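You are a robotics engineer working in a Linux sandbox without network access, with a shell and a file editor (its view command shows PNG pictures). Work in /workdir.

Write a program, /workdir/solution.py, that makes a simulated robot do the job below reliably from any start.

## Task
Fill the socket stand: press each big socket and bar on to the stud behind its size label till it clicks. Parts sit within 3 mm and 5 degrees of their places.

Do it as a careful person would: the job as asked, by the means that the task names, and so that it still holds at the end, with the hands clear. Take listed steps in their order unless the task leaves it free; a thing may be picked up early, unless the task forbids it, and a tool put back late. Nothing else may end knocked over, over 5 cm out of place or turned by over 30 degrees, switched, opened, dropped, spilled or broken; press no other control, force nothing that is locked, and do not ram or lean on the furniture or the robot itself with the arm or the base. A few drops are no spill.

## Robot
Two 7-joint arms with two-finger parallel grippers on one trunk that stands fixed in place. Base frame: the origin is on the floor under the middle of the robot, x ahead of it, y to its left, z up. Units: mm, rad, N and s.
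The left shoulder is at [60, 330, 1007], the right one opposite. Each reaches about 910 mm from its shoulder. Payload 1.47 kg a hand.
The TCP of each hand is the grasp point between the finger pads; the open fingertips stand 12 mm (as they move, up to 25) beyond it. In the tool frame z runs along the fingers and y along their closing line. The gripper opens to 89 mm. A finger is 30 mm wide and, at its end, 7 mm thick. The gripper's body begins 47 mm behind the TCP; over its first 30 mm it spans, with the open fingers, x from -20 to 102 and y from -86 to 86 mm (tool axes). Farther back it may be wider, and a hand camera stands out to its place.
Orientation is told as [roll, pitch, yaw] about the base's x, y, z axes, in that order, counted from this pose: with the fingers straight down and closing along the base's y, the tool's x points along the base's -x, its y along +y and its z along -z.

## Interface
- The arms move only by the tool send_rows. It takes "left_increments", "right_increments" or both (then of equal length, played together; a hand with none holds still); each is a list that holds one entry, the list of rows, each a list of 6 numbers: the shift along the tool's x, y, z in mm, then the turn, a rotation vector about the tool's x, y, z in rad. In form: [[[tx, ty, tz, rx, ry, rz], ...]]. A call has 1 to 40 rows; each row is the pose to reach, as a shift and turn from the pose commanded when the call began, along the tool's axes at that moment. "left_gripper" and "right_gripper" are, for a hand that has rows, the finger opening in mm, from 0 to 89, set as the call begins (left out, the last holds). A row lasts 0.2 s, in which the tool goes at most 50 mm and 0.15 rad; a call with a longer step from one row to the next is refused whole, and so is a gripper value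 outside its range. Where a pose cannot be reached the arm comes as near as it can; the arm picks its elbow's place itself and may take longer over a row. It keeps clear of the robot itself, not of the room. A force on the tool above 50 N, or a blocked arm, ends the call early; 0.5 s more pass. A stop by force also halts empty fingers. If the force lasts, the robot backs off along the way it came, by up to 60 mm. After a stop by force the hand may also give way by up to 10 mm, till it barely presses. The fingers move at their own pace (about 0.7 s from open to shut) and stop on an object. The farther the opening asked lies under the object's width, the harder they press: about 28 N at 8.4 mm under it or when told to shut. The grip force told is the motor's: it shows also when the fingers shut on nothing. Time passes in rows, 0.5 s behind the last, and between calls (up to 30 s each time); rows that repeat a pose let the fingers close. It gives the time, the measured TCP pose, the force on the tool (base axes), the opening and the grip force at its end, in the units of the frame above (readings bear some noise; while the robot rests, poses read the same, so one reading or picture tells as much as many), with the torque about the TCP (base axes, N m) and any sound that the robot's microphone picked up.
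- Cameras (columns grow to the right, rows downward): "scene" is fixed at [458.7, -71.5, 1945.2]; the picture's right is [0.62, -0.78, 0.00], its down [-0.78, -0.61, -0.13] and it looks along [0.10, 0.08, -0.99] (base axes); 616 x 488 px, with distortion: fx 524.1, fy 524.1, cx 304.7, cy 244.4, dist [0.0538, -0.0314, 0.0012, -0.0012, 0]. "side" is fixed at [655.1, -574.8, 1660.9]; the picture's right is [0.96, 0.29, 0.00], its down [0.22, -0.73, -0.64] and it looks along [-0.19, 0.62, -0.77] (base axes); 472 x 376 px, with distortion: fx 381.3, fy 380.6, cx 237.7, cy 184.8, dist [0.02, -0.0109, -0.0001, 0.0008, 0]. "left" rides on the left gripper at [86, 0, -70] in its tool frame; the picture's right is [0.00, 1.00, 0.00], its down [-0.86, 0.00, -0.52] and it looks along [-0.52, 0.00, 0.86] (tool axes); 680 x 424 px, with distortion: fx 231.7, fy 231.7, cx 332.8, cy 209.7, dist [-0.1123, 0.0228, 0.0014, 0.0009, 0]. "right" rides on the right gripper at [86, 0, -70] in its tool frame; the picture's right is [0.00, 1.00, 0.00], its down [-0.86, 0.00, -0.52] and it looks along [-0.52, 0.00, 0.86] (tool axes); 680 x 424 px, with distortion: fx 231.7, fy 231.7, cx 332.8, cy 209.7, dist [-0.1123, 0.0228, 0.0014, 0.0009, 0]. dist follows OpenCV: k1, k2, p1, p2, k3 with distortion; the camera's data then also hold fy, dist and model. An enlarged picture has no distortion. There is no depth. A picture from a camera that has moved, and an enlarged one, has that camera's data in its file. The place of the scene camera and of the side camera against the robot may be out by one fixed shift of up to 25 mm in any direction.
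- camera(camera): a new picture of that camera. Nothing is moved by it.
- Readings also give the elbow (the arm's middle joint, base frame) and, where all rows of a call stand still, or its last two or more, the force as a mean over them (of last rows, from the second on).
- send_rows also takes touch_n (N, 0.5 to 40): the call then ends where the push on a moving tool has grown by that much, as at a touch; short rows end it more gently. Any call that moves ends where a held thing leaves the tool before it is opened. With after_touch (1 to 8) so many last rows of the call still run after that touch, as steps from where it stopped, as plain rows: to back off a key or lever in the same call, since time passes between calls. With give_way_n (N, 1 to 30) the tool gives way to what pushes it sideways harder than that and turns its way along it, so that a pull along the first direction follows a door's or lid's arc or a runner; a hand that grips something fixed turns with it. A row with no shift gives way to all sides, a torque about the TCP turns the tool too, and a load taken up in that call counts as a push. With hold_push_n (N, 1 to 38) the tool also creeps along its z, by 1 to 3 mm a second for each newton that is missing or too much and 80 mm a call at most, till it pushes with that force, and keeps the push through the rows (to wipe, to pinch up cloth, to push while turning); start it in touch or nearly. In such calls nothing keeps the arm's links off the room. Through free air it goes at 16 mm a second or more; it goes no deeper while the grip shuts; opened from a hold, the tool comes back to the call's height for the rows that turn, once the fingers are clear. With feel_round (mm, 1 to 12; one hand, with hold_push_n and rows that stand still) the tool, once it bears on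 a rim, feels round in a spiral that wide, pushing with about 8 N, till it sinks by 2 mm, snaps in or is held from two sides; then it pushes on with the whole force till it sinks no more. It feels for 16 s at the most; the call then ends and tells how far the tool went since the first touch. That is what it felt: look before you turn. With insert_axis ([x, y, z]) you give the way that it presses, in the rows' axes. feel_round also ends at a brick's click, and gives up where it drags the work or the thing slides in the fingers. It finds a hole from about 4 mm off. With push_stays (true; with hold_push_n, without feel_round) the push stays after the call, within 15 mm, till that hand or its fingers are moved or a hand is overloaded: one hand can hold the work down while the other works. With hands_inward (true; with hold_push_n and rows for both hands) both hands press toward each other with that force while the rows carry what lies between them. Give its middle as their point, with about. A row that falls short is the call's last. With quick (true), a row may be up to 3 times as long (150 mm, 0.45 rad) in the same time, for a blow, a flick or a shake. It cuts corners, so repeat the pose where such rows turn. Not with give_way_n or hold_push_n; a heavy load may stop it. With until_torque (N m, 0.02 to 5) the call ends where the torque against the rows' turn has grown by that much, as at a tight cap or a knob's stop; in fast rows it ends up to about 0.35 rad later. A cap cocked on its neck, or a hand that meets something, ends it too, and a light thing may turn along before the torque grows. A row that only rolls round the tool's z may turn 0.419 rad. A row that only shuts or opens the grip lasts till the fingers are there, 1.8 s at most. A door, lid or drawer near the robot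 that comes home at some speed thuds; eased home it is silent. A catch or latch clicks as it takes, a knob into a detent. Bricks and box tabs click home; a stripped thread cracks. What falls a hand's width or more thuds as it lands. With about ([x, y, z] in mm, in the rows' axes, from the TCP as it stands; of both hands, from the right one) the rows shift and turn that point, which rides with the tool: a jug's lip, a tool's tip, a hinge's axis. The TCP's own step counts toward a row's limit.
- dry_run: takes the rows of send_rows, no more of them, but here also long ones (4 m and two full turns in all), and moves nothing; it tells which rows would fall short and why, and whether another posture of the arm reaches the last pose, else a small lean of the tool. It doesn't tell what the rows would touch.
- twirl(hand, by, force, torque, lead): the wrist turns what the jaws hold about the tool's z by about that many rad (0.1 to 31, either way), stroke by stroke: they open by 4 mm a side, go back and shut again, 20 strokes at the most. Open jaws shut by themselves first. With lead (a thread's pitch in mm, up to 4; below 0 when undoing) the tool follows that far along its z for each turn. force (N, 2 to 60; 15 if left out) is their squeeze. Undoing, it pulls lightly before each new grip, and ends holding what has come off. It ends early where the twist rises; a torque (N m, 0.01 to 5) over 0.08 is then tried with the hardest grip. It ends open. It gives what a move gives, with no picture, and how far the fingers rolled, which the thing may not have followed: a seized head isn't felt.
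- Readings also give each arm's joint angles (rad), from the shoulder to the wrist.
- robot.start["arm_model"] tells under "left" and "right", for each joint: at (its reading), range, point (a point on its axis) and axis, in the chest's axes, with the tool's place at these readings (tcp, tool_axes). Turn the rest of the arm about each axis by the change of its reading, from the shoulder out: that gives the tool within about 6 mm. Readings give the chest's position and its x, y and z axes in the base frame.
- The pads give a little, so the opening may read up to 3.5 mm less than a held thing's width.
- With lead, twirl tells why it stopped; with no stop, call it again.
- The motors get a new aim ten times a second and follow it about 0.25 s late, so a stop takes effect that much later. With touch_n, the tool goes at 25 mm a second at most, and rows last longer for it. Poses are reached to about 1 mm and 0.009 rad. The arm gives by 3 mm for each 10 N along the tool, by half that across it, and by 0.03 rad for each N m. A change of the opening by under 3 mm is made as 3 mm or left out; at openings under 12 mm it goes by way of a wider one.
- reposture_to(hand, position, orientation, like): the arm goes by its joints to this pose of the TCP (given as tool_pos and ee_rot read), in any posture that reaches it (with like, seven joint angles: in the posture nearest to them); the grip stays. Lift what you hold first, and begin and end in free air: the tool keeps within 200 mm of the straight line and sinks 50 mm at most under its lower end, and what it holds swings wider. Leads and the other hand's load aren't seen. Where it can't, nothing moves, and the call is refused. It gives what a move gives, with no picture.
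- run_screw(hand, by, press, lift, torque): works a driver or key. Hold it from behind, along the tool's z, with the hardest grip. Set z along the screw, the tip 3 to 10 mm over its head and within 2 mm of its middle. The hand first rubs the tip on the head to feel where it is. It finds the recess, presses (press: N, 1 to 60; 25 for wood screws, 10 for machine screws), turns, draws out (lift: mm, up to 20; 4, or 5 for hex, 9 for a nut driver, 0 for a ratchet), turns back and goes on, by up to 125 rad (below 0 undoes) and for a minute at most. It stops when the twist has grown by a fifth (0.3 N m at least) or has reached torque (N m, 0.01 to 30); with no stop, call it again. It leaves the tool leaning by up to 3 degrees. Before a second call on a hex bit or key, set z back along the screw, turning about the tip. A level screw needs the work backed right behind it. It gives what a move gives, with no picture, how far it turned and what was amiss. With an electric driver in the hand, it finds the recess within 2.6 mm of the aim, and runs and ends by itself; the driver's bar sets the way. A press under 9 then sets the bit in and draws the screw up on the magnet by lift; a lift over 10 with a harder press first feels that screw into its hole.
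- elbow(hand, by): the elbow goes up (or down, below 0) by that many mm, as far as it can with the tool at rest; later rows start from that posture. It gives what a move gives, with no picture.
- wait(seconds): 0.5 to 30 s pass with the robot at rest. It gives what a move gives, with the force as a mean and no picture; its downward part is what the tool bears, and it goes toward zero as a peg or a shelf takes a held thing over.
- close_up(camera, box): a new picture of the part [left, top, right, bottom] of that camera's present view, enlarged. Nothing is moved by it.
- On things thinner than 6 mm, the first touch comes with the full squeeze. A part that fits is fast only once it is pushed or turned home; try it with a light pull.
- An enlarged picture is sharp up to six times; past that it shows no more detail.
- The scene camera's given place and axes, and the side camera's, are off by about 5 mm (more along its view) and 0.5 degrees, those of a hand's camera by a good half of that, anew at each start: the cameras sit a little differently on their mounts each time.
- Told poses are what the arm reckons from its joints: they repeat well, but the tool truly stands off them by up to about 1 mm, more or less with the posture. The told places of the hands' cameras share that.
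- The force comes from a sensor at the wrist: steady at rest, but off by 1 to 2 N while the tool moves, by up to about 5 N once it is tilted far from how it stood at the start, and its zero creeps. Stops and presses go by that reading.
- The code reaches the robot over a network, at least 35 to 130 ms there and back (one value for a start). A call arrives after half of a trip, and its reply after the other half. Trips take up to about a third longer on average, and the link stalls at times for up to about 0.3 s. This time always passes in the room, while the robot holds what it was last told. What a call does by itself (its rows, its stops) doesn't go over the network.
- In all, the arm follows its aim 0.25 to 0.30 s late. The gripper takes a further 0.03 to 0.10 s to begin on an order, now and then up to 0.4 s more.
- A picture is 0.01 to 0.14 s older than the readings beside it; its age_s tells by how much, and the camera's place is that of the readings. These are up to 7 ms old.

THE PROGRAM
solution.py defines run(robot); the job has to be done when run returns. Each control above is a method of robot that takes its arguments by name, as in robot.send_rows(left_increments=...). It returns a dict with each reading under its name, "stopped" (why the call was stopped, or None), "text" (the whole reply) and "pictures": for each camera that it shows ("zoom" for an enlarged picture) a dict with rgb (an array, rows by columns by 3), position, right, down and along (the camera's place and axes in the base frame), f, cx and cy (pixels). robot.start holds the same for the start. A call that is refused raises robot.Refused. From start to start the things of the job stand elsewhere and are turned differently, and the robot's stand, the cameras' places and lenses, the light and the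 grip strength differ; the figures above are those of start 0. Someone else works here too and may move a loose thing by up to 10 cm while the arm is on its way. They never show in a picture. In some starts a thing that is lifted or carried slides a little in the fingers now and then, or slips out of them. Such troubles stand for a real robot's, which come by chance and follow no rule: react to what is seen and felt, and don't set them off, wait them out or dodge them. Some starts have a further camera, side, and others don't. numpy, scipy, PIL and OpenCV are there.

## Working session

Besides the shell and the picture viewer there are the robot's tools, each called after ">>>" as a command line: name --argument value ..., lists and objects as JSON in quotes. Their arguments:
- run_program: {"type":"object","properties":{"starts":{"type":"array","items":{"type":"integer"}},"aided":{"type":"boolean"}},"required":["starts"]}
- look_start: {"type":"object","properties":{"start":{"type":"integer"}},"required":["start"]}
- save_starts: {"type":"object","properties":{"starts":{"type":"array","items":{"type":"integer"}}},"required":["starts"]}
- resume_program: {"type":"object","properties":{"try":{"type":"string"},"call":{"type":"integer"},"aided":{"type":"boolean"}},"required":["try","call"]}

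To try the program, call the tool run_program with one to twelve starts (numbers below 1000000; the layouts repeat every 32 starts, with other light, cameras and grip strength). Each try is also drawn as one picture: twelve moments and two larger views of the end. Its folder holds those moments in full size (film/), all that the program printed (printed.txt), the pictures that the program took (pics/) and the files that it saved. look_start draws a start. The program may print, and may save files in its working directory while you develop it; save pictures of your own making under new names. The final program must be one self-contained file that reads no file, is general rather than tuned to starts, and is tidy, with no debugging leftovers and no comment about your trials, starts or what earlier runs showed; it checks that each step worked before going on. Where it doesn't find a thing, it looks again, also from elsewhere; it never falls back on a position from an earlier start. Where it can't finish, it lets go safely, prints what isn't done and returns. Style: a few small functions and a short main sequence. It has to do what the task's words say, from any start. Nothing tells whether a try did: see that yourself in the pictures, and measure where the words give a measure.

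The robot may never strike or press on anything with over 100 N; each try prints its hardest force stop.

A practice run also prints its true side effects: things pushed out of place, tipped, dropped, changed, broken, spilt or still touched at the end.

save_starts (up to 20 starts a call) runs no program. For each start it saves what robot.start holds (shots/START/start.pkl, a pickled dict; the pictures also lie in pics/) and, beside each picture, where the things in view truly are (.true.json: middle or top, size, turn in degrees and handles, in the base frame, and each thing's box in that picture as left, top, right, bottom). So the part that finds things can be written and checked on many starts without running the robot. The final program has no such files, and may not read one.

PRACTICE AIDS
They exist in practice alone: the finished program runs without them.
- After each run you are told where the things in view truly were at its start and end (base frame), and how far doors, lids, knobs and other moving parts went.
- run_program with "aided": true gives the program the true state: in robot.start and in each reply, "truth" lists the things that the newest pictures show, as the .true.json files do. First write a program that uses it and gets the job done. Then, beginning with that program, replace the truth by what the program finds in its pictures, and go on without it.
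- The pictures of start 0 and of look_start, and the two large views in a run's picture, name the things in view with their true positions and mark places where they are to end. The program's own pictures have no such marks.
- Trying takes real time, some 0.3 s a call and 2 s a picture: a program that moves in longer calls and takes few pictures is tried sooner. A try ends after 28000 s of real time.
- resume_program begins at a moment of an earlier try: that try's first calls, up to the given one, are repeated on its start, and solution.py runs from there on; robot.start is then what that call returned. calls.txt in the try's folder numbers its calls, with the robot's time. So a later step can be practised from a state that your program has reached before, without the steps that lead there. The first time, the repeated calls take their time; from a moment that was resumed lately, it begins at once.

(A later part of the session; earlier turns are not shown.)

```bash
cd /workdir && cat src/a_head.py src/c_arm.py
```

```text
"""Fills the socket stand: finds each socket and bar, stands it up if it lies, and presses it on its stud.

The stand is found by its labels and the parts by their coloured size bands, all with the hands' cameras.
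After any setback the hands let go and the whole bench is looked over anew. The main sequence is at the end.

Lengths are in mm and angles in degrees. A hand's pose is (x, y, z, yaw, pitch): yaw is the compass
direction of its camera side, and a positive pitch points the fingers that way.
"""
import re
from dataclasses import dataclass, replace

import cv2
import numpy as np
from scipy.ndimage import maximum_filter1d
from scipy.optimize import least_squares
from scipy.spatial.transform import Rotation

UP = np.array([0., 0., 1.])

# The stand in its own frame: x along the rows, y from label to stud, z above the bench.
STAND_HALF = (186, 66)
LABEL_Z, SEAT_Z, STUD_Z = 12, 20, 33
ROWS = (-26.7, 41.3)
LABEL_TO_STUD = 24.8
BAND = 13       # from a part's foot to the middle of its size band

WOOD = np.float32((165, 135, 100))     # the bench's colour, until a camera has measured it
# Colour of a size band, as shares of red, green and blue relative to the bench's colour.
COLOURS = dict(red=(.53, .22, .25), orange=(.51, .33, .16), yellow=(.44, .42, .14), green=(.2, .48, .32),
               teal=(.13, .39, .48), blue=(.15, .26, .59), purple=(.315, .185, .5), pink=(.36, .255, .385))


@dataclass(eq=False)
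class Part:
    """A socket or bar. Its foot is the middle of its drive end, and its axis points away from that."""
    name: str
    colour: str
    length: float
    radius: float
    top_radius: float
    shoulder: float         # how far from the foot it keeps its full radius
    stud: tuple
    foot: np.ndarray = None
    axis: np.ndarray = None
    yaw: float = 0.         # direction of a flat of its square drive
    seated: bool = False
    astray: bool = False    # fallen on to the stand or against something
    setbacks: int = 0
    waited: int = 0         # how often there was no clear way to take it
    relays: int = 0         # how often in a row it was only moved to another place

    def __post_init__(self):
        self.label = np.array([self.stud[0], self.stud[1] - LABEL_TO_STUD, LABEL_Z])
        self.label_half = 14 if self.length < 50 else 22
        self.is_bar = self.name.startswith('bar')
        self.rim = 6.5 if self.is_bar else self.top_radius
        self.droop = 3.5 / (self.length - self.shoulder) if self.is_bar else 0     # its slope when it lies
        self.doubted = []       # where a closer look or the fingers did not find it
        self.fumbled = []       # grasps that did not get hold of it

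    @property
    def upright(self):
        return self.axis[2] > .7

    @property
    def on_end(self):
        return abs(self.axis[2]) > .7

    def radius_at(self, s):
        return np.interp(s, [self.shoulder, self.shoulder + 5], [self.radius, self.top_radius])


class Setback(Exception):
    """A step did not go as planned."""


class Blocked(Exception):
    """A step cannot be planned as things stand."""


def socket_set():
    """The parts, in the order of their labels on the stand."""
    short = [(10, 'red', 11, 7.5), (12, 'orange', 11, 8.8), (13, 'yellow', 11, 9.4), (14, 'green', 11, 10),
             (15, 'teal', 11, 10.8), (17, 'blue', 12, 12), (19, 'purple', 13, 13), (22, 'white', 15, 15)]
    tall = [('13 deep', 'yellow', 77, 11, 9.7, 34), ('17 deep', 'blue', 77, 12, 12, 77),
            ('19 deep', 'purple', 77, 13, 13, 77), ('21 deep', 'pink', 77, 14, 14, 77),
            ('24 deep', 'black', 77, 16, 16, 77), ('bar 75', 'black', 75, 11, 8.3, 25),
            ('bar 125', 'black', 125, 11, 8.3, 25)]
    return ([Part(str(size), colour, 38, radius, top, 22, (44 * k - 154, ROWS[0]))
             for k, (size, colour, radius, top) in enumerate(short)]
            + [Part(*row, (50 * k - 150, ROWS[1])) for k, row in enumerate(tall)])


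def wrap(angle, period=360):
    return (angle + period / 2) % period - period / 2


def heading(yaw):
    yaw = np.radians(yaw)
    return np.stack([np.cos(yaw), np.sin(yaw), 0 * yaw], -1)


def azimuth(v):
    return np.degrees(np.arctan2(v[..., 1], v[..., 0]))


def unit(v):
    return v / (np.linalg.norm(v, axis=-1, keepdims=True) + 1e-9)


def lattice(*ranges):
    """All combinations of the given values, along the last axis."""
    return np.stack(np.meshgrid(*ranges, indexing='ij'), -1).astype(float)


def combine(places, *ranges):
    """Each of the places with each combination of the further values."""
    rest = lattice(*ranges).reshape(-1, len(ranges))
    return np.c_[np.repeat(places, len(rest), 0), np.tile(rest, (len(places), 1))]


def placed(frame, points):
    """Points given in the frame (x, y, z, yaw), in base coordinates."""
    return np.asarray(points, float) @ np.array([heading(frame[3]), heading(frame[3] + 90), UP]) + frame[:3]


def outline(frame, half, middle=(0, 0)):
    """The corners of a rectangle that is given in the frame."""
    return placed(frame, np.array([[1, 1, 0], [1, -1, 0], [-1, -1, 0], [-1, 1, 0]]) * (*half, 0) + (*middle, 0))


# ---------------------------------------------------------------- the arm

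REACH = 643         # from the shoulder to the wrist
NATURAL = [0, 0, 0, 1.6, 0, 1.6, 0]     # joint angles with the elbow up
CAMERA_AT = np.array([86., 0., -70.])   # in the tool's axes
CAMERA_AXES = np.array([[0, 1, 0], [-.8554, 0, -.518], [-.518, 0, .8554]])


def tool_axes(poses):
    """The tool's x, y and z as the columns of a matrix, for each pose."""
    poses = np.asarray(poses, float)
    angles = np.stack([-poses[..., 4], poses[..., 3]], -1)
    return Rotation.from_euler('yz', angles, degrees=True).as_matrix() * (1, -1, -1)


def raised(poses, by):
    return poses + np.array([0, 0, by, 0, 0])


def steps(corners, stride, turn):
    """Poses from corner to corner, at most that far apart."""
    poses = [corners[0]]
    for goal in corners[1:]:
        way = goal - poses[-1]
        count = int(max(np.linalg.norm(way[:3]) / stride, np.hypot(*way[3:]) / turn)) + 1
        poses.extend(np.linspace(poses[-1], goal, count + 1)[1:])
    return np.array(poses)


def eye_poses(eyes, yaws, pitch):
    """The hand's poses that put its camera at the given places."""
    poses = np.c_[eyes, yaws, np.full(len(eyes), pitch, float)]
    poses[:, :3] -= tool_axes(poses) @ CAMERA_AT
    return poses


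class Arm:
    """One arm with its hand and camera; pose is where it was last told to be."""

    def __init__(self, robot, side):
        self.robot, self.side, self.reading = robot, side, robot.start
        sign = 1 if side == 'left' else -1
        self.shoulder = np.array([60., 330 * sign, 1007])
        self.rest = np.array([360., 480 * sign, 1180, 0, 0])
        self.lens = robot.start['pictures'][side]
        self.mount = np.zeros(6)    # the camera's error, found by calibration
        self.wood = WOOD
        self.stand = None           # the stand's frame as this arm sees it
        self.gap, self.clicked = 89, False
        tcp = np.array(self.reading[side + '_tool_pos'])
        self.pose = np.r_[tcp, self.bearing(tcp) + sign * np.degrees(self.joints()[6]), 0]
        self.settle()

    def bearing(self, points):
        return azimuth(points[..., :2] - self.shoulder[:2])

    def unwound(self, poses):
        """The same poses, each with the yaw that lies within the wrist's range."""
        poses = np.array(poses, float)
        bearing = self.bearing(poses)
        poses[..., 3] = bearing + wrap(poses[..., 3] - bearing)
        return poses

    def wrist(self, poses):
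        """Where the forearm ends: 247 mm behind the TCP and 76 mm to the shoulder's side."""
        along = tool_axes(poses)[..., 2]
        flange = poses[..., :3] - 247 * along
        back = self.shoulder - flange
        return flange + 76 * unit(back - (back * along).sum(-1, keepdims=True) * along)

    def forearm_roll(self, poses):
        """How far the forearm must roll to point the hand, with the elbow straight up."""
        wrist = self.wrist(poses) - self.shoulder
        span, out = np.linalg.norm(wrist, axis=-1), heading(azimuth(wrist))
        slope = np.arcsin(wrist[..., 2] / span) - np.arccos(np.minimum((span ** 2 + 34700) / (702 * span), 1)) - .22
        along = tool_axes(poses)[..., 2]
        under = (along * out).sum(-1) * np.sin(slope) - along[..., 2] * np.cos(slope)
        return np.degrees(np.arctan2(np.abs(np.cross(out, along)[..., 2]), under))

    def strain(self, poses):
        """How awkward each pose is for the arm; infinite beyond its reach."""
        span = np.linalg.norm(self.wrist(poses) - self.shoulder, axis=-1)
        twist = np.abs(poses[..., 3] - self.bearing(poses))
        cost = ((twist / 110) ** 2 + (np.maximum(self.forearm_roll(poses) - 70, 0) / 25) ** 2
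                + (np.maximum(span - 590, 0) / 35) ** 2 + (np.maximum(330 - span, 0) / 50) ** 2)
        return np.where((span < REACH) & (twist < 150), cost, np.inf)

    def joints(self):
        return self.reading[self.side + '_joint angles']

    def cramped(self):
        """Whether the joints have wandered from their natural posture."""
        return abs(self.joints()[2]) > 1 or abs(self.joints()[4]) > 2 or self.joints()[5] < 0

    def lift_elbow(self):
        """Brings the elbow back up where it has swung aside."""
        for limit in (.45, .6, .75):
            if abs(self.joints()[2]) > limit:
                self.reading = self.call('elbow', hand=self.side, by=150)
                self.settle()

    def eased(self, poses):
        """The same poses, drawn towards the shoulder as far as is needed to reach them."""
        wrist = self.wrist(poses) - self.shoulder
        excess = np.hypot(wrist[:, 0], wrist[:, 1]) - np.sqrt(np.maximum(REACH ** 2 - wrist[:, 2] ** 2, 0))
        return poses - np.c_[np.maximum(excess, 0)[:, None] * unit(wrist[:, :2]), np.zeros((len(poses), 3))]

    def measured_axes(self):
        return Rotation.from_euler('xyz', self.reading[self.side + '_ee_rot']).as_matrix() * (-1, 1, -1)

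    def measured(self):
        axes = self.measured_axes()
        yaw = self.pose[3] + wrap(azimuth(axes[:, 1]) + 90 - self.pose[3])
        return np.r_[self.reading[self.side + '_tool_pos'], yaw, np.degrees(np.arctan2(axes[2, 0], -axes[2, 2]))]

    def settle(self):
        """Counts the next rows from where the hand is, as the robot does after a stop."""
        self.pose, self.axes = self.measured(), self.measured_axes()

    def force(self):
        return np.array(self.reading[self.side + '_contact_force'])

    def opening(self):
        return self.reading[self.side + '_finger_gap']

    def call(self, name, **arguments):
        reply = getattr(self.robot, name)(**arguments)
        self.clicked |= bool(re.search('snap|click', str(reply.get('heard'))))
        return reply

    def rows(self, poses):
        """The poses as the robot takes them: shifts and turns in the tool's present axes."""
        turns = Rotation.from_matrix(self.axes.T @ tool_axes(poses)).as_rotvec()
        return {self.side + '_increments': [np.c_[(poses[:, :3] - self.pose[:3]) @ self.axes, turns].tolist()]}

    def reaches(self, goals):
        poses = steps(np.vstack([self.pose, goals]), 400, 80)[1:]
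        return 'every row is in reach' in self.call('dry_run', **self.rows(poses))['text']

    def move(self, goals, stride=38, gap=None, **options):
        """Goes straight through the poses, stride mm a row; gives the reason if it was stopped on the way."""
        if gap is not None:
            self.gap = options[self.side + '_gripper'] = float(np.clip(gap, 0, 89))
        poses = self.eased(steps(np.vstack([self.pose, goals]), stride, 7.5)[1:])
        for first in range(0, len(poses), 20):
            rows = np.pad(poses[first:first + 20], ((0, 2), (0, 0)), 'edge')
            self.reading = self.call('send_rows', **self.rows(rows), **options)
            self.pose, self.axes = rows[-1], tool_axes(rows[-1])
            short = np.linalg.norm(self.measured()[:3] - self.pose[:3]) > 5 + np.linalg.norm(self.force())
            stopped = self.reading['stopped'] or ('out of reach' if short else None)
            if stopped:
                self.settle()
                return stopped
            if stride > 10 and len(poses) > 3:
                self.lift_elbow()
        return None

    def go(self, goals, **options):
        """A move that has to get there."""
        stopped = self.move(goals, **options)
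        if stopped:
            raise Setback(f'the {self.side} arm was stopped: {stopped}')

    def rise(self, height):
        if self.pose[2] < height:
            self.go(raised(self.pose, height - self.pose[2]))

    def park(self, height):
        self.move(raised(self.pose, max(height - self.pose[2], 0)))
        if self.move(self.rest) or self.cramped():
            self.reading = self.call('reposture_to', hand=self.side, position=self.rest[:3].tolist(),
                                     orientation=[0, 0, np.pi], like=NATURAL)
            self.pose = self.rest
            self.settle()

    def holding(self):
        return self.gap == 0 and self.opening() > 6

    def set_gap(self, gap):
        return self.move(self.pose, gap=gap)

    def look(self, point, zoom):
        """An enlarged picture round a point."""
        pose, lens = self.measured(), self.lens
        ray = CAMERA_AXES @ ((point - pose[:3]) @ tool_axes(pose) - CAMERA_AT)
        matrix = np.array([[lens['f'], 0, lens['cx']], [0, lens['f'], lens['cy']], [0, 0, 1]])
        pixel = cv2.projectPoints(ray[None], np.zeros(3), np.zeros(3), matrix, np.array(lens['dist'], float))[0].ravel()
        size = np.array(lens['rgb'].shape[1::-1])
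        half = size / 2 / zoom
        pixel = np.clip(pixel, half, size - half)
        box = np.r_[pixel - half, pixel + half].round().astype(int).tolist()
        return View(self.call('close_up', camera=self.side, box=box)['pictures']['zoom'], self.mount, self.wood)


@dataclass
class Grip:
    """How a part sits in a hand that is at yaw 0 and at this pitch."""
    foot: np.ndarray    # from the TCP
    axis: np.ndarray
    turn: float         # the part's yaw less the hand's
    pitch: float

    @classmethod
    def of(cls, part, pose):
        back = Rotation.from_euler('z', -pose[3], degrees=True)
        return cls(back.apply(part.foot - pose[:3]), back.apply(part.axis), part.yaw - pose[3], pose[4])

    def levelled(self, upright):
        """The same grip, told at the pitch that makes the part stand upright or lie flat."""
        lean = np.degrees(np.arctan2(self.axis[0], self.axis[2]))
        by = lean if upright else wrap(self.pitch + lean + 75, 180) + 15 - self.pitch if abs(self.axis[1]) < .7 else 0
        turn = Rotation.from_euler('y', -by, degrees=True)
        return Grip(turn.apply(self.foot), turn.apply(self.axis), self.turn, self.pitch + by)

    def width(self, part):
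        return part.length if abs(self.axis[1]) > .7 else 2 * part.radius

    def poses(self, feet, yaws):
        """The hand's poses that bring the part's foot to the given places."""
        yaws = np.asarray(yaws, float)
        offsets = self.foot[0] * heading(yaws) + self.foot[1] * heading(yaws + 90) + self.foot[2] * UP
        return np.c_[feet - offsets, yaws, np.full(len(yaws), self.pitch)]

    def points(self, part):
        """Points on the hand and the part, in the tool's axes."""
        ring = np.array([[0, 0, 0], [1, 0, 0], [-1, 0, 0], [0, 1, 0], [0, -1, 0], [0, 0, -1]]) * part.radius
        line = self.foot + np.linspace(0, part.length, 6)[:, None] * self.axis
        points = (line[:, None] + ring[:5 if self.axis[2] > .7 else 6]).reshape(-1, 3)
        return np.vstack([hand_points(self.width(part)), points @ tool_axes([0, 0, 0, 0, self.pitch])])


# ---------------------------------------------------------------- keeping clear

def fingertip(gap):
    """How far the fingers reach beyond the TCP."""
    return 25 - ((gap - 16) / 20) ** 2


def hand_points(gap):
    """Points on the fingers, their links, the gripper's body and the camera, in the tool's axes."""
    inner = gap / 2
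    tip = fingertip(gap - 12)
    link = np.linspace((inner + 15, tip - 47), (59 + gap / 3, -48), 5)
    finger = [lattice([-15, -7, 0, 7, 15], [inner, inner + 7], tip - np.array([0, 15, 30, 42])),
              lattice([-9, 0, 9], [inner + 15], [tip - 11, tip - 29]), *(np.c_[np.full(5, x), link] for x in (-8, 8))]
    body = [lattice(sides, np.linspace(-55, 55, 8), heights) for sides, heights in
            (((-20, 0, 20), [-47]), ((-24, 24), [-58]), ((-27, 27), [-69]), ((-30, 30), (-80, -97, -115)))]
    camera = [lattice(np.linspace(40, 102, 5), [-16, 0, 16], [-66]), lattice([118], [-16, 0, 16], [-88])]
    other = [points * (1, -1, 1) for points in finger]
    return np.vstack([points.reshape(-1, 3) for points in finger + other + body + camera])


CORNER = np.array([200, -800])      # of all maps of the bench, which have 1 mm a cell
MAP_SIZE = (800, 1600)


def look_up(chart, points):
    """A map's values under the points."""
    cells = np.clip((points[..., :2] - CORNER).round().astype(int), 0, np.array(MAP_SIZE) - 1)
    return chart[cells[..., 0], cells[..., 1]]


def disc(radius):
    return cv2.getStructuringElement(cv2.MORPH_ELLIPSE, (2 * radius + 1,) * 2)


def distances(mask):
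    """How far each cell of a map is from the nearest one outside the mask."""
    return cv2.distanceTransform(np.uint8(mask), cv2.DIST_L2, 3)


class Terrain:
    """Heights of all that is on the bench, grown by several margins."""
    MARGINS = (1, 3, 5, 8, 12)
    COSTS = np.array([np.inf, 12, 4, 1.5, .5, 0])

    def __init__(self, heights, peril, bench):
        self.heights, self.peril, self.bench = heights, peril, bench
        self.layers = [np.where(layer > 0, layer + margin, 0) for margin in self.MARGINS
                       for layer in [cv2.dilate(heights, disc(margin))]]
        self.wide = cv2.dilate(heights, np.ones((101, 101)))
        self.ceiling = np.maximum(self.layers[3], 17)

    def overlaps(self, arm, poses, points, layer):
        """By how much the hand or the wrist would have to rise at each pose to clear a layer."""
        axes = tool_axes(poses)
        hand = poses[:, None, :3] + points @ axes.transpose(0, 2, 1)
        wrist = arm.wrist(poses)
        links = np.stack([poses[:, :3] - 150 * axes[..., 2], poses[:, :3] - 220 * axes[..., 2], wrist,
                          *(wrist + out * unit(arm.shoulder + 200 * UP - wrist) for out in (80, 160))], 1)
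        return [self.bench + np.maximum((look_up(chart, hand) - hand[..., 2]).max(1),
                                        (look_up(self.wide, links) + 55 - links[..., 2]).max(1)) for chart in layer]

    def crowding(self, arm, poses, points):
        """How close things are to the hand at each pose, as a cost; infinite where it would touch."""
        return self.COSTS[(np.array(self.overlaps(arm, poses, points, self.layers)) < -.5).sum(0)]

    def levels(self, arm, poses, points):
        """How high the TCP has to be at each pose to pass well over what is below."""
        return poses[:, 2] + self.overlaps(arm, poses, points, [self.ceiling])[0] + 11

    def low_route(self, arm, start, goal, points):
        """Poses that carry a part low and where a fall would do little harm, rising only to clear what is below."""
        def corners(vias):
            ways = np.tile(np.vstack([np.linspace(start, goal, 4), goal]), (len(vias), 1, 1))
            ways[:, 1:4, :2] = vias.reshape(-1, 3, 2)
            return ways

        def score(vias, _):
            ways = corners(vias)
            poses = np.linspace(ways[:, :-1], ways[:, 1:], 13)
            levels = self.levels(arm, poses.reshape(-1, 5), points).reshape(poses.shape[:3])
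            harm = (1 + look_up(self.peril, poses) + 6 * (look_up(self.layers[-1], poses) > 0)
                    + maximum_filter1d(levels - levels.min(), 3, axis=0) / 3)
            strain = np.minimum(arm.strain(raised(poses[::4], 40).reshape(-1, 5)), 100).reshape(4, -1, 4).max((0, 2))
            return -(harm.mean(0) * np.linalg.norm(np.diff(ways[..., :2], axis=1), axis=2)).sum(1) - 30 * strain

        _, vias = climb(score, np.linspace(start[:2], goal[:2], 5)[1:4].ravel(), np.full(6, 90), range(9))
        way = steps(corners(vias[None])[0], 19, 7)
        way[:, 2] = maximum_filter1d(np.r_[self.levels(arm, way[:-1], points), goal[2]], 5)
        return np.vstack([way, goal])

    def hides(self, eyes, point):
        """Whether something stands between the point and each of the eyes."""
        rays = point + np.linspace(0, 1, 100)[:, None, None] * (eyes - point)
        return (look_up(self.layers[1], rays) + self.bench > rays[..., 2]).any(0)
```

```bash
cd /workdir && sed -n 1,340p src/d_job.py
```

```text
# ---------------------------------------------------------------- knowing where things are

CLEAR = 190         # this far over the bench, an empty hand passes over everything


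class Cell:
    """The two arms and what is known of the bench, the stand and the parts."""

    def __init__(self, robot):
        self.robot, self.parts = robot, socket_set()
        self.arms = [Arm(robot, 'left'), Arm(robot, 'right')]
        self.bench = 900.           # a first guess of its height; measured at the stand
        self.clutter = None         # a map of other things' heights
        self.room = None            # a map of how far it is to the bench's edge or to anything uneven
        self.peril = None           # a map of how unwise it is to carry a part over each place
        self.first_views = None     # the first pictures of the bench
        self.ground = None          # where those showed nothing but bench and parts
        self.random = np.random.default_rng(0)

    def waiting(self):
        return [part for part in self.parts if not part.seated]

    def known(self):
        return [part for part in self.parts if part.foot is not None]

    def missing(self):
        return [part for part in self.waiting() if part.foot is None]

    def stud(self, arm, part):
        return placed(arm.stand, [*part.stud, SEAT_Z])

    def terrain(self, arm, without=None):
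        """All that stands in the way, but for one part. The longer that has waited, the less margin clutter gets."""
        heights = cv2.erode(self.clutter, disc(4 * without.waited if without else 0))
        for height, corners in [(LABEL_Z, outline(arm.stand, STAND_HALF)),
                                *((SEAT_Z, outline(arm.stand, (175, 13), (0, row))) for row in ROWS)]:
            cv2.fillConvexPoly(heights, np.int32(corners[:, :2] - CORNER)[:, ::-1].copy(), height)
        columns = [(self.stud(arm, part), 8, STUD_Z) for part in self.parts if part is not without or part.astray]
        columns += [(self.stud(arm, part), part.radius, SEAT_Z + part.length) for part in self.parts if part.seated]
        for part in self.waiting():
            if part.foot is not None and part is not without:
                columns += [(point, part.radius, point[2] - self.bench + (6 if part.on_end else part.radius))
                            for point in core(part, part.foot, part.axis)]
        for point, radius, height in sorted(columns, key=lambda column: column[2]):
            cv2.circle(heights, np.int32((point[:2] - CORNER).round())[::-1].tolist(), round(radius), round(height), -1)
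        return Terrain(heights, self.peril, self.bench)

    def travel(self, arm, goal, gap):
        """Takes an empty hand to a pose, over all that stands in the way."""
        points = np.vstack([hand_points(gap), hand_points(arm.opening())])
        level = self.terrain(arm).levels(arm, np.linspace(arm.pose, goal, 80), points).max()
        arm.rise(level)
        arm.go([raised(goal, max(level - goal[2], 0)), goal], gap=gap)

    def make_room(self, arm=None):
        """Parks every other arm, and this one too if it is cramped."""
        for other in self.arms:
            if other.cramped() or other is not arm and np.abs(other.pose - other.rest).max() > 5:
                other.park(self.bench + CLEAR)


def calibrate(cell, arm, near):
    """Finds the stand and the error of the hand's camera together, from the labels seen from four sides."""
    cell.make_room(arm)
    bearing, views, frames = arm.bearing(near) + cell.random.uniform(-6, 6), [], []
    for turn, pitch, back in ((-90, 0, 170), (0, 25, 40), (0, 45, 170), (90, 0, 170)):
        arm.go(np.r_[near[:3] - back * heading(bearing) + 175 * UP, bearing + turn, pitch], gap=89)
        views.append(arm.look(near[:3] - 30 * heading(bearing), 1.6))
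        _, near = rough_stand(views[-1], cell.parts, near, 45, near[3] + np.arange(-6, 7))
        frames.append(near)
    arm.wood = bench_colour(views, near)
    views = [View(view.picture, arm.mount, arm.wood) for view in views]
    pairs = [find_labels(view, cell.parts, frame) for view, frame in zip(views, frames)]
    if min(map(len, pairs)) < 3:
        raise Setback("the stand's labels are not seen")

    def errors(x):
        return np.concatenate([x[:3] / 10, x[3:6]] + [label_errors(view.remount(x[:6]), found, x[6:])
                                                     for view, found in zip(views, pairs)])

    fit = least_squares(errors, np.r_[arm.mount, near], loss='soft_l1', f_scale=.3)
    if np.percentile(np.abs(fit.fun), 85) > 1:
        raise Setback('the views of the stand do not agree')
    arm.mount, arm.stand = fit.x[:6], fit.x[6:]


def find_stand(cell):
    """Finds the stand from above, or failing that with a hand's camera, and then exactly with each hand."""
    cell.make_room()
    middle = np.array([580, 0, cell.bench])
    for arm in [None, *cell.arms]:
        if arm is None:
            view = View(cell.robot.camera(camera='scene')['pictures']['scene'])
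        else:
            cell.make_room(arm)
            arm.go(eye_poses([middle + (-60, arm.shoulder[1] / 3, 420)], [0], 35), gap=89)
            view = arm.look(middle, 1)
        fit, near = rough_stand(view, cell.parts, middle, 300, range(0, 360, 4))
        if fit > .4:
            break
    else:
        raise Setback('the stand is not seen')
    for arm in cell.arms:
        calibrate(cell, arm, near)
    cell.bench = np.mean([arm.stand[2] for arm in cell.arms])


def sight_stand(cell, arm, views, reach):
    """The stand's frame as these views put it, within reach of where it was."""
    _, near = max((rough_stand(view, cell.parts, arm.stand, reach, arm.stand[3] + np.arange(-reach, reach + 1, 9) / 3)
                   for view in views), key=lambda found: found[0])
    if np.linalg.norm(outline(near, STAND_HALF) - outline(arm.stand, STAND_HALF), axis=1).min() < 5:
        near = arm.stand
    seen = [(view, pairs) for view in views for pairs in [find_labels(view, cell.parts, near, 5)] if pairs]

    def errors(x):
        return np.concatenate([(x - near) * (.1, .1, 9, 1), *(label_errors(view, pairs, x) for view, pairs in seen)])

    return least_squares(errors, near, loss='soft_l1', f_scale=.3).x


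def sweep(cell, arm, shift):
    """Pictures of an arm's half of the bench, each place from several sides."""
    cell.make_room(arm)
    arm.rise(cell.bench + CLEAR)
    views, side = [], np.sign(arm.shoulder[1])
    for x, pitch, across in ((450, 16, (90, 270, 450)), (700, 28, (450, 270, 90)), (580, 20, (90, 270, 450))):
        for y in across:
            pose = eye_poses([(x + shift[0], y * side + shift[1], cell.bench + 340)], [0], pitch)[0]
            arm.go(pose, gap=89)
            views.append(arm.look(pose[:3] + tool_axes(pose) @ (38, 0, 227), 1.7))
    return views


def bench_grid(cell):
    return lattice(*(corner + np.arange(1.5, size, 4) for corner, size in zip(CORNER, MAP_SIZE)), [cell.bench])[:, :, 0]


def on_stand(cell, points):
    stand = cell.arms[0].stand
    within = (points - stand[:3]) @ heading(stand[3] + np.array([0, 90])).T
    return (np.abs(within) < np.array(STAND_HALF) + 6).all(-1)


def likely_places(views, kind, grid, allowed, most):
    """Where, on a level grid, the views agree on a small patch of that kind."""
    like = cv2.blur(overhead(views, kind, grid, 1.5), (3, 3))
    like = cv2.morphologyEx(like, cv2.MORPH_TOPHAT, np.ones((11, 11))) * allowed
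    return grid[like > max(.06, np.sort(like, None)[-most])]


def assign(cell, found, astray):
    """Gives each missing part the best of its sightings that does not run into another part."""
    def trust(part, foot, axis):
        doubts = sum(np.linalg.norm(foot - place) < 15 for place in part.doubted)
        return (.75 if astray or axis[2] < .7 else 1) * .65 ** doubts

    found = [(score * trust(*sighting), *sighting) for score, *sighting in found]
    for score, part, foot, axis in sorted(found, key=lambda f: -f[0] * (.7 if f[1].colour == 'white' else 1)):
        taken = any(overlap((part, foot, axis), (other, other.foot, other.axis)) for other in cell.known())
        if score > .2 and part.foot is None and not taken:
            part.foot, part.axis, part.astray = foot, axis, astray


def find_on_bench(cell, views):
    """Looks for the missing parts standing or lying on the open bench."""
    grid, found = bench_grid(cell), []
    allowed = ~on_stand(cell, grid) & (cv2.blur(overhead(views, 'bench', grid), (19, 19)) > .3)
    if cell.ground is not None:
        allowed &= cell.ground
    tops = {length: likely_places(views, 'metal', grid + length * UP, allowed, 2500)[:, :2]
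            for length in {part.length for part in cell.missing()}}
    for part in cell.missing():
        bands = likely_places(views, part.colour, grid + 1.7 * part.radius * UP, allowed, 2500)[:, :2]
        on_end = [standing(part, tops[part.length], cell.bench, upright) for upright in (True, False)]
        for spots in (*on_end, lying(part, bands, cell.bench)):
            found += sightings(views, part, spots, (2, 2, 1.5, 1.5, 1.5), 3)
    assign(cell, found, False)


def find_astray(cell, views):
    """Looks on and against the stand, by what is new there, for parts that have fallen in any way."""
    stand = cell.arms[0].stand
    grid = placed(stand, lattice(np.arange(-250, 251, 4), np.arange(-130, 131, 4), [0])[:, :, 0])
    changes = [Change(view, first, cell.known()) for view, first in zip(views, cell.first_views)
               if view.shows(grid[15:-15, 15:-15]).any()]

    def busiest(heights, above):
        places = np.vstack([grid + height * UP for height in heights])
        busy = overhead(changes, 'new', places + above * UP)
        return places.reshape(-1, 3)[np.argsort(busy, None)[-1200:]]

    found, fallen = [], combine(busiest(range(12, 56, 6), 8), range(0, 360, 15), (-15, 0, 15, 40))
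    levels = BAND + np.array([LABEL_Z, SEAT_Z, 26, STUD_Z, SEAT_Z + 38])
    for part in cell.missing():
        upright = np.vstack([placed(stand, combine([part.stud], levels)), busiest(levels, part.length - BAND)])
        plain = replace(part, colour='metal') if part.colour == 'black' else part   # black is lost against a stud
        for model, spots in ((plain, combine(upright, [0], [90])), (part, fallen)):
            seen = sightings(changes, model, spots, (2, 2, 1.5, 1.5, 1.2, 1.2), 4)
            found += [(score, part, foot, axis) for score, _, foot, axis in seen]
    assign(cell, found, True)


def peril(edge, room, stand):
    """Round parts are best kept from loose things and the bench's edge, and behind the stand, which would stop them."""
    behind = np.maximum(edge - look_up(edge, stand) + STAND_HALF[1] + 10, 0)
    return 40 * np.exp(-behind / 25) + 7 * np.exp(-edge / 180) + 10 * (room < 30)


def map_bench(cell, views):
    """Maps the other things on the bench, and how much flat room there is round each place."""
    grid = bench_grid(cell)
    known = on_stand(cell, grid)
    for part in cell.known():
        known |= np.linalg.norm(grid[..., None, :2] - core(part, part.foot, part.axis)[:, :2], axis=-1).min(-1) < 30
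    bare = overhead(views, 'bench', grid)
    hull = cv2.convexHull(cv2.findNonZero(cv2.erode(np.uint8(bare > .8), disc(4))))
    top = cv2.dilate(cv2.fillConvexPoly(np.zeros(bare.shape, np.uint8), hull, 1), disc(3))
    things = cv2.erode(top & ~known & (overhead(views, 'bench', grid + 15 * UP) < .3), disc(4))
    cell.clutter = 60 * cv2.dilate(things, disc(8)).repeat(4, 0).repeat(4, 1)
    flat = np.uint8(known | (bare > .45))
    edge = 4 * distances(cv2.erode(top, disc(3))).repeat(4, 0).repeat(4, 1)
    cell.room = np.minimum(edge, 4 * distances(flat).repeat(4, 0).repeat(4, 1) + 8)
    cell.peril = peril(edge, cell.room, cell.arms[0].stand)
    if cell.ground is None and not cell.missing():
        cell.ground = cv2.erode(cv2.morphologyEx(flat, cv2.MORPH_CLOSE, disc(4)), disc(2)) > 0


def survey(cell):
    """Finds the stand anew, and every part that is not yet on it; looks again from elsewhere for any it misses."""
    views = []
    for arm in cell.arms[::-1]:
        views += sweep(cell, arm, (0, 0))
        if cell.first_views:
            arm.stand = sight_stand(cell, arm, views[-9:], 108)
        for view in views[-9:]:
            view.corners = view.project(outline(arm.stand, STAND_HALF) + LABEL_Z * UP)
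    cell.first_views = cell.first_views or list(views)
    for part in cell.parts:
        part.foot, part.axis = cell.stud(cell.arms[0], part) if part.seated else None, UP
    find_on_bench(cell, views)
    if cell.missing():
        find_astray(cell, views)
    if cell.missing():
        for part in cell.missing():
            part.doubted.clear()
        views += [view for arm in cell.arms for view in sweep(cell, arm, cell.random.uniform(-70, 50, 2))]
        find_on_bench(cell, views)
    map_bench(cell, views)


def around(part, like, bench, reach, step):
    """Spots of a part that rests near the place of another, and in the same way."""
    places = lattice(*[np.arange(-reach, reach + 1, step)] * 2).reshape(-1, 2) + (like.foot + BAND * like.axis)[:2]
    if like.on_end:
        return standing(part, places, bench, like.upright)
    return lying(part, places, bench, azimuth(like.axis) + np.arange(-2, 3) * reach)


def viewpoints(cell, arm, part):
    """Three poses for a close look at a part, the best first."""
    turns = np.arange(0, 360, 20)
    eyes = part.foot + (160 if part.on_end else 60) * heading(turns) + 285 * UP
    poses = eye_poses(eyes, arm.bearing(eyes), 30 - 15 * np.cos(np.radians(turns - arm.bearing(eyes))))
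    costs = arm.strain(poses) + np.linalg.norm(poses[:, :3] - arm.pose[:3], axis=1) / 300
    terrain = cell.terrain(arm, part)
    for side in (-50, 0, 50):
        costs += 5 * terrain.hides(eyes, part.foot + 8 * UP + part.radius * heading(turns + side))
    return poses[np.argsort(costs)[[0, 3, 6]]]


def inspect(cell, part):
    """Takes a close look at a part: is it there, and how is its square turned? Gives the part that it proves to be."""
    arm = min(cell.arms, key=lambda arm: np.linalg.norm(arm.shoulder - part.foot))
    cell.make_room(arm)
    part.doubted.append(part.foot)
    for pose in viewpoints(cell, arm, part):
        cell.travel(arm, pose, 89)
        view = arm.look(part.foot + part.axis * part.length / 2, 3.2 if part.length > 100 else 4)
        found = [seen for other in cell.waiting() for seen in
                 sightings([view], other, around(other, part, cell.bench, 12, 3), (2, 1.5, 1, .8, .7, .7), 1)]
        score, other, foot, axis = max(found, key=lambda f: f[0] * (1.2 if f[1] is part else 1), default=(0,) * 4)
        if score < .25:
            continue
        yaw, sure = read_digits(view, other, foot, axis) if part.upright else (0, 1)
        if sure > .7:
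            part.doubted.pop()
            part.foot, part.axis, part.astray = other.foot, other.axis, other.astray
            other.foot, other.axis, other.astray, other.yaw = foot, axis, False, yaw
            return other
    raise Setback(f'{part.name} is not where it was')


# ---------------------------------------------------------------- planning

LET_GO_BY = 6       # how far the fingers open among the parts on the stand
HOVER = 45          # how far over a grasp the hand comes and goes


def spare(part):
    """How much wider than a part the fingers stand on their way down to it; less once it has proved hard to take."""
    return max(12 - 2 * max(part.setbacks - 1, 0), 7)


def upright_grasps(part):
    """Grasps of an upright part, with its rim level with the TCP."""
    place = part.foot + (part.length + 1 - 12 * part.is_bar) * part.axis
    return combine([place], np.arange(0, 360, 5), (0, 10, 20, 30, -10, -20))


def lying_grasp(part, bench, turn, pitch, shift=0, depth=16):
    """The grasp of a lying part, turned so far from its heading, with the fingertips that far below its axis."""
    tip, slant = fingertip(part.length if turn % 180 else 2 * part.radius), np.radians(pitch)
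    yaw = azimuth(part.axis) + turn
    held = part.foot + part.length / (2 if turn % 180 else 2.2) * part.axis + shift * heading(yaw)
    held[2] += shift * heading(yaw) @ part.axis * part.axis[2]
    height = max(bench + 2.5, held[2] - depth) + tip * np.cos(slant) + 15 * abs(np.sin(slant))
    return np.r_[(held - (height - held[2]) * np.tan(slant) * heading(yaw))[:2], height, yaw, pitch]


def righting_grasps(part, bench):
    """The two grasps from which a quarter turn of pitch stands a lying part on its foot."""
    grasps = np.array([lying_grasp(part, bench, turn, pitch) for turn, pitch in ((0, -30), (180, 60))])
    grasps[:, :2] = (part.foot + max(29, part.length / 2 + 7) * part.axis)[:2]
    return grasps


def rate(arm, terrain, poses, points):
    """The cost of each pose for coming down on it from above."""
    costs = np.maximum(arm.strain(poses), arm.strain(raised(poses, HOVER)))
    fine = np.isfinite(costs)
    if fine.any():
        costs[fine] += terrain.crowding(arm, poses[fine], points)
    return costs


def stud_poses(arm, stand, part, grip):
    """The four poses that hold the part home on its stud."""
    return arm.unwound(grip.poses(placed(stand, [*part.stud, SEAT_Z]), stand[3] - grip.turn + np.arange(0, 360, 90)))
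```

```bash
cd /workdir && sed -n 341,666p src/d_job.py
```

```text
def bench_pose(cell, arm, terrain, part, grip):
    """The best pose for setting a held part down where its next step is easy, or None."""
    spots = lattice(np.arange(300, 800, 20), np.arange(-600, 601, 20), [cell.bench]).reshape(-1, 3)
    room = look_up(np.minimum(distances(terrain.heights == 0), cell.room), spots)
    flat = grip.axis[2] < .7

    def stretch(taker, points, easy=630):
        return np.maximum(np.linalg.norm(points - taker.shoulder, axis=-1) - easy, 0) ** 2 / 3000

    costs = stretch(arm, spots, 540) if flat else stretch(arm, spots, 670 + 2 * grip.pitch) + np.min(
        [stretch(taker, spots) + stretch(taker, cell.stud(taker, part)) for taker in cell.arms], 0)
    costs += np.maximum(70 - room, 0) / 8 + look_up(cell.peril, spots) / 12
    costs += np.linalg.norm(spots - part.foot, axis=1) / 150
    costs[room < part.length / 2 * flat + 25] = np.inf
    best = np.argsort(costs)[np.r_[:80, 80:400:6]]
    yaws = np.tile(np.arange(0, 360, 20), len(best))
    spots, costs = spots[best].repeat(18, 0), costs[best].repeat(18)
    if flat:
        axes = heading(yaws + azimuth(grip.axis))
        spots = spots + part.radius * UP - part.length / 2 * axes
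        after = [righting_grasps(replace(part, foot=foot, axis=axis), cell.bench)[0] for foot, axis in zip(spots, axes)]
        costs += np.minimum(rate(arm, terrain, arm.unwound(after), hand_points(2 * part.radius + 12)), 30)
    poses = arm.unwound(grip.poses(spots, yaws))
    costs += rate(arm, terrain, raised(poses, 5), hand_points(grip.width(part) + 12))
    return poses[costs.argmin()] if np.isfinite(costs.min()) else None


@dataclass
class Way:
    """A way to take a part one step on."""
    cost: float
    arm: Arm
    grasp: np.ndarray
    step: str           # 'seat' it, 'stand' it on the bench or 'lay' it there
    goal: np.ndarray = None


def poor_hold(part, grasps):
    """A cost for pads that would cover little of a lying part's axis."""
    line = (part.foot + np.arange(3, part.length - 2)[:, None] * part.axis - grasps[:, None, :3]) @ tool_axes(grasps)
    tip = fingertip(Grip.of(part, grasps[0]).width(part))
    covered = ((np.abs(line[..., 0]) < 13) & (line[..., 2] < tip - 2) & (line[..., 2] > -10)).sum(1)
    return np.where(covered < 8, np.inf, np.maximum(18 - covered, 0) / 2)


def rated(arm, terrain, part, grasps, costs, step):
    """The grasps as ways to that step, at these costs and what it takes to get the open fingers there."""
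    grasps = arm.unwound(grasps)
    costs = costs + rate(arm, terrain, grasps, hand_points(Grip.of(part, grasps[0]).width(part) + spare(part)))
    for failed in part.fumbled:
        apart = grasps[:, :3] - failed[:3] + (tool_axes(grasps) - tool_axes(failed)) @ (0, 0, 20)
        unlike = np.linalg.norm(apart, axis=1) / 30 + np.abs(wrap(grasps[:, 3] - failed[3], 180)) / 60
        costs += 8 * np.maximum(1 - unlike, 0)
    return [Way(cost, arm, grasp, step) for cost, grasp in zip(costs, grasps) if np.isfinite(cost)]


def lying_ways(cell, arm, terrain, part):
    """Ways to stand a lying part up, and dearer ones, off its middle or shallow if need be, to lay it elsewhere."""
    ways = [] if part.astray else rated(arm, terrain, part, righting_grasps(part, cell.bench), 0, 'stand')
    for turn in range(0, 360, 90 if part.length < 80 else 180):
        play = 9 if turn % 180 else part.length / 2.2 - 5
        options = lattice(range(-30, 61, 15), np.linspace(-play, play, 7), (16, 8, 5)).reshape(-1, 3)
        grasps = np.array([lying_grasp(part, cell.bench, turn, *option) for option in options])
        costs = 7 + 3 * part.relays + turn % 180 / 30 + np.abs(options - (0, 0, 16)) @ (1 / 30, 1 / 6, 1 / 4)
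        ways += rated(arm, terrain, part, grasps, costs + poor_hold(part, grasps), 'lay')
    return ways


def overturned_ways(cell, arm, terrain, part):
    """Ways to lay down a part that stands on its head: those that would stand it there, played backwards."""
    flat = replace(part, foot=(cell.bench + part.radius) * UP, axis=heading(0.))
    grips = [Grip.of(flat, grasp).levelled(True) for grasp in righting_grasps(flat, cell.bench)]
    grasps = [grip.poses(part.foot + part.length * part.axis, range(0, 360, 10)) for grip in grips]
    return rated(arm, terrain, part, np.vstack(grasps), 0, 'lay')


def upright_ways(cell, arm, terrain, part):
    """Ways to take an upright part to its stud, and dearer ones to stand it somewhere better."""
    grasps = upright_grasps(part)
    unseen = terrain.hides(grasps[:, :3] + tool_axes(grasps) @ CAMERA_AT, part.foot + part.length * part.axis)
    picks = rated(arm, terrain, part, grasps, (grasps[:, 4] / 16) ** 2 + 3 * unseen, 'stand')
    ways = [replace(way, cost=way.cost + 10 + 3 * part.relays) for way in picks]
    if picks and not part.astray:
        homes = np.array([stud_poses(arm, arm.stand, part, Grip.of(part, way.grasp)) for way in picks])
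        costs = rate(arm, terrain, homes.reshape(-1, 5), hand_points(2 * part.radius + LET_GO_BY)).reshape(-1, 4)
        ways += [Way(way.cost + costs[k, j], arm, way.grasp, 'seat', homes[k, j])
                 for k, way in enumerate(picks) for j in range(4)]
    return ways


def plan(cell, part):
    """The cheapest way to take a part one step on; dear ones are taken only after it has had to wait."""
    terrains = {arm: cell.terrain(arm, part) for arm in cell.arms}
    ways_for = upright_ways if part.upright else overturned_ways if part.on_end else lying_ways
    ways = [way for arm in cell.arms for way in ways_for(cell, arm, terrains[arm], part)
            if way.cost < 12 + 8 * part.setbacks]
    for _ in range(12):
        if not ways:
            break
        best = min(ways, key=lambda way: way.cost)
        arm, grip = best.arm, Grip.of(part, best.grasp).levelled(best.step != 'lay')
        if best.goal is None:
            best.goal = bench_pose(cell, arm, terrains[arm], part, grip)
        if best.goal is not None:
            cell.make_room(arm)
            route = terrains[arm].low_route(arm, best.grasp, best.goal, grip.points(part))
            if arm.reaches(np.vstack([raised(best.grasp, HOVER), best.grasp, route[:-2:3], route[-2:]])):
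                return best
        ways = [way for way in ways
                if (way.arm, way.step) != (arm, best.step) or np.abs(way.grasp - best.grasp)[3:].max() > 8]
    raise Blocked(f'no clear way to take {part.name}')


# ---------------------------------------------------------------- handling

HANGS = (6.5, 10.5)     # this far above home, a part has found its stud but is turned against it
# Where a part is tried on its stud: shifted along and across the pads, and turned.
PROBES = [(0, 0, 0), (2.5, 0, 0), (-2.5, 0, 0), (0, 2.5, 0), (0, -2.5, 0), (0, 0, 6), (0, 0, -6), (5, 0, 0), (-5, 0, 0)]


def aim(arm, part):
    """Checks from just above a part that it is still there; gives how far off it stands."""
    view = arm.look(part.foot + part.axis * part.length / 2, 2.5)
    if part.on_end:
        seen = sightings([view], part, around(part, part, arm.stand[2], 6, 2), (1.5, 1, .8, .7, .7, .7), 1)
        if seen and seen[0][0] > .18:
            return seen[0][2] - part.foot
    elif not view.like('bench', core(part, part.foot, part.axis)[None]).mean() > .6:
        return np.zeros(3)
    raise Setback(f'{part.name} is gone')


def pick(cell, arm, part, grasp):
    """Closes the fingers on a part and gives how it sits in them."""
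    width = Grip.of(part, grasp).width(part)
    cell.travel(arm, raised(grasp, HOVER), width + spare(part))
    off = np.zeros(3) if part.astray else aim(arm, part)
    grasp, part.foot = grasp + np.r_[off, 0, 0], part.foot + off
    arm.settle()
    part.fumbled.append(grasp)
    arm.go(raised(grasp, HOVER - 10))
    if arm.move(grasp, stride=5, touch_n=5) and arm.pose[2] > grasp[2] + 3:
        raise Setback(f'the fingers met something over {part.name}')
    arm.set_gap(0)
    if not arm.holding():
        part.doubted.append(part.foot)
    if not -4.5 - 2 * (part.radius - part.top_radius) < arm.opening() - width < 2 + 3 * part.astray:
        raise Setback(f'the fingers did not close on {part.name}')
    part.fumbled.clear()
    grip = Grip.of(part, np.r_[arm.measured()[:4], grasp[4]])
    grip.foot[1] = -grip.axis[1] * part.length / 2
    return grip


def carry(cell, arm, part, grip, goal):
    arm.go(cell.terrain(arm, part).low_route(arm, arm.pose, goal, grip.points(part)), stride=20)


def let_go(arm, by):
    arm.set_gap(arm.opening() + by)
    arm.go(raised(arm.pose, HOVER))


def set_down(cell, arm, part, grip, goal):
    """Carries a part to a place on the bench and lets go once it touches."""
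    carry(cell, arm, part, grip, raised(goal, 25))
    arm.move(raised(goal, -15), stride=2, touch_n=3)
    turn = Rotation.from_euler('z', goal[3], degrees=True)
    part.foot, part.axis, part.astray = goal[:3] + turn.apply(grip.foot), turn.apply(grip.axis), False
    let_go(arm, 12)


def push(arm, zero, force, lowest):
    """Presses down step by step, giving way sideways, up to that force or height, or on to the seat after a click."""
    for _ in range(20):
        if arm.force()[2] - zero[2] > (5 if arm.clicked else force) or arm.measured()[2] < lowest:
            break
        arm.move(arm.pose + np.r_[.3 * (arm.force() - zero)[:2], -2.5, 0, 0], stride=1.5)


def relax(arm):
    """Takes the push off."""
    arm.move(raised(arm.pose, arm.measured()[2] - arm.pose[2]))


def enter(arm, pose):
    """Lowers the part towards this pose with less force than would slide it in the fingers; gives the height left.

    A part that hangs on the stud's chamfer is turned to and fro until its square drops in.
    """
    arm.go([raised(arm.pose, pose[2] + 22 - arm.pose[2]), raised(pose, 22)])
    zero = arm.force()
    arm.move(pose, stride=2, touch_n=3)
    push(arm, zero, 7.5, pose[2])
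    for turn in (4, -4, 8, -8, 0):
        if not arm.clicked and HANGS[0] < arm.measured()[2] - pose[2] < HANGS[1]:
            arm.go(np.r_[arm.pose[:3], pose[3] + turn, pose[4]])
            push(arm, zero, 7.5, pose[2])
    return arm.measured()[2] - pose[2], zero


def engage(arm, home):
    """Gets the part over its stud, trying near by where it rests on the top, and pushes as hard as the grip holds."""
    spots = [np.r_[home[:3] + x * heading(home[3]) + y * heading(home[3] + 90), home[3] + turn, home[4]]
             for x, y, turn in PROBES]
    heights = []
    for spot in spots:
        height, zero = enter(arm, spot)
        heights.append(height)
        if arm.clicked or height < max(HANGS[1], max(heights) - 5):
            break
    else:
        height, zero = enter(arm, spots[np.argmin(heights)])
        if height > np.median(heights) - 2.5:
            return False
    push(arm, zero, 21, arm.measured()[2] - min(height + 2, 10))
    relax(arm)
    return True


def press(arm, part, top):
    """Presses on the rim of a part that stands on its stud, with the fingertips; gives whether it is home."""
    edge = tool_axes(arm.pose) @ (-15 * np.sign(round(arm.pose[4] / 10)), 0, 25)
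    home = np.r_[top - edge, arm.pose[3:]]
    arm.set_gap(max(2 * part.rim - 9, 3))
    arm.settle()
    arm.go(raised(home, 15))
    zero = arm.force()
    arm.move(raised(home, -4), stride=2, touch_n=3)
    push(arm, zero, 32, home[2] - 4)
    solid = arm.force()[2] - zero[2] > 30 and abs(arm.measured()[2] - home[2]) < 1.5
    relax(arm)
    arm.move(raised(home, 15), gap=2 * part.radius + LET_GO_BY)
    return arm.clicked or solid


def seat(cell, arm, part, grip, home):
    """Carries a part over its stud, checks the grip and the stud's place there, and presses it on till it clicks."""
    before, opening = arm.look(part.foot, 1.7), arm.opening()
    carry(cell, arm, part, grip, raised(home, 32))
    view = arm.look(cell.stud(arm, part) + 25 * UP, 1.7)
    sunk, sure = slide(before, view, part)
    if not -3 < sunk < 8 or sure < .38 or abs(arm.opening() - opening) > 1.3:
        raise Setback(f'{part.name} has slid in the fingers')
    stand = sight_stand(cell, arm, [view], 0)
    grip = replace(grip, foot=grip.foot - max(sunk, 0) * UP)
    home = min(stud_poses(arm, stand, part, grip), key=lambda pose: abs(pose[3] - home[3]))
    arm.settle()
    arm.clicked = False
    if not engage(arm, home):
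        arm.go(raised(arm.pose, 25), stride=5)
        raise Setback(f'{part.name} does not go on its stud')
    let_go(arm, LET_GO_BY)
    part.seated = arm.clicked or press(arm, part, placed(stand, [*part.stud, SEAT_Z + part.length]))
    if not part.seated:
        raise Setback(f'{part.name} did not click')


def advance(cell, part):
    """Takes a part one step on: on to its stud if it can be, else upright or to a better place."""
    if not part.astray:
        part = inspect(cell, part)
    way = plan(cell, part)
    grip = pick(cell, way.arm, part, way.grasp)
    place = seat if way.step == 'seat' else set_down
    try:
        place(cell, way.arm, part, grip.levelled(way.step != 'lay'), way.goal)
    except Setback:
        if way.arm.holding():
            goal = bench_pose(cell, way.arm, cell.terrain(way.arm, part), part, grip)
            set_down(cell, way.arm, part, grip, way.grasp if goal is None else goal)
        raise
    part.relays = part.relays + 1 if part.upright == (grip.axis[2] > .7) else 0


# ---------------------------------------------------------------- the job

def let_all_go(cell):
    """Sets down whatever is still held, opens the hands and takes them clear."""
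    for arm in cell.arms:
        if arm.holding():
            arm.move(raised(arm.pose, cell.bench + 25 - arm.pose[2]), stride=5, touch_n=3)
        if arm.gap == 0:
            arm.set_gap(max(arm.opening() + LET_GO_BY, 30))
    cell.make_room()


def turn_of(part):
    """Parts that have fallen on the stand come first, then the short ones; those that give trouble come later."""
    return part.length // 50 + .3 * (part.setbacks + part.waited) - 4 * part.astray - .1 * part.upright


def fill(cell):
    """Works through the parts whose places are known, until a setback calls for a new look at the bench."""
    while due := [part for part in cell.known() if not part.seated and part.setbacks < 12 and part.relays < 6]:
        part = min(due, key=turn_of)
        try:
            advance(cell, part)
        except Blocked:
            part.setbacks += 1
            part.waited += 1
        except Setback:
            part.setbacks += 1
            raise


def work(cell):
    if cell.first_views is None:
        find_stand(cell)
    survey(cell)
    fill(cell)


def run(robot):
    cell, fruitless = Cell(robot), 0
    while cell.waiting() and fruitless < 10:
        left = len(cell.waiting())
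        for step in (work, let_all_go):
            try:
                step(cell)
            except Exception as trouble:
                print(trouble)
        fruitless = fruitless + 1 if len(cell.waiting()) == left else 0
    print('Not on their studs:', [part.name for part in cell.waiting()] or 'none')
```

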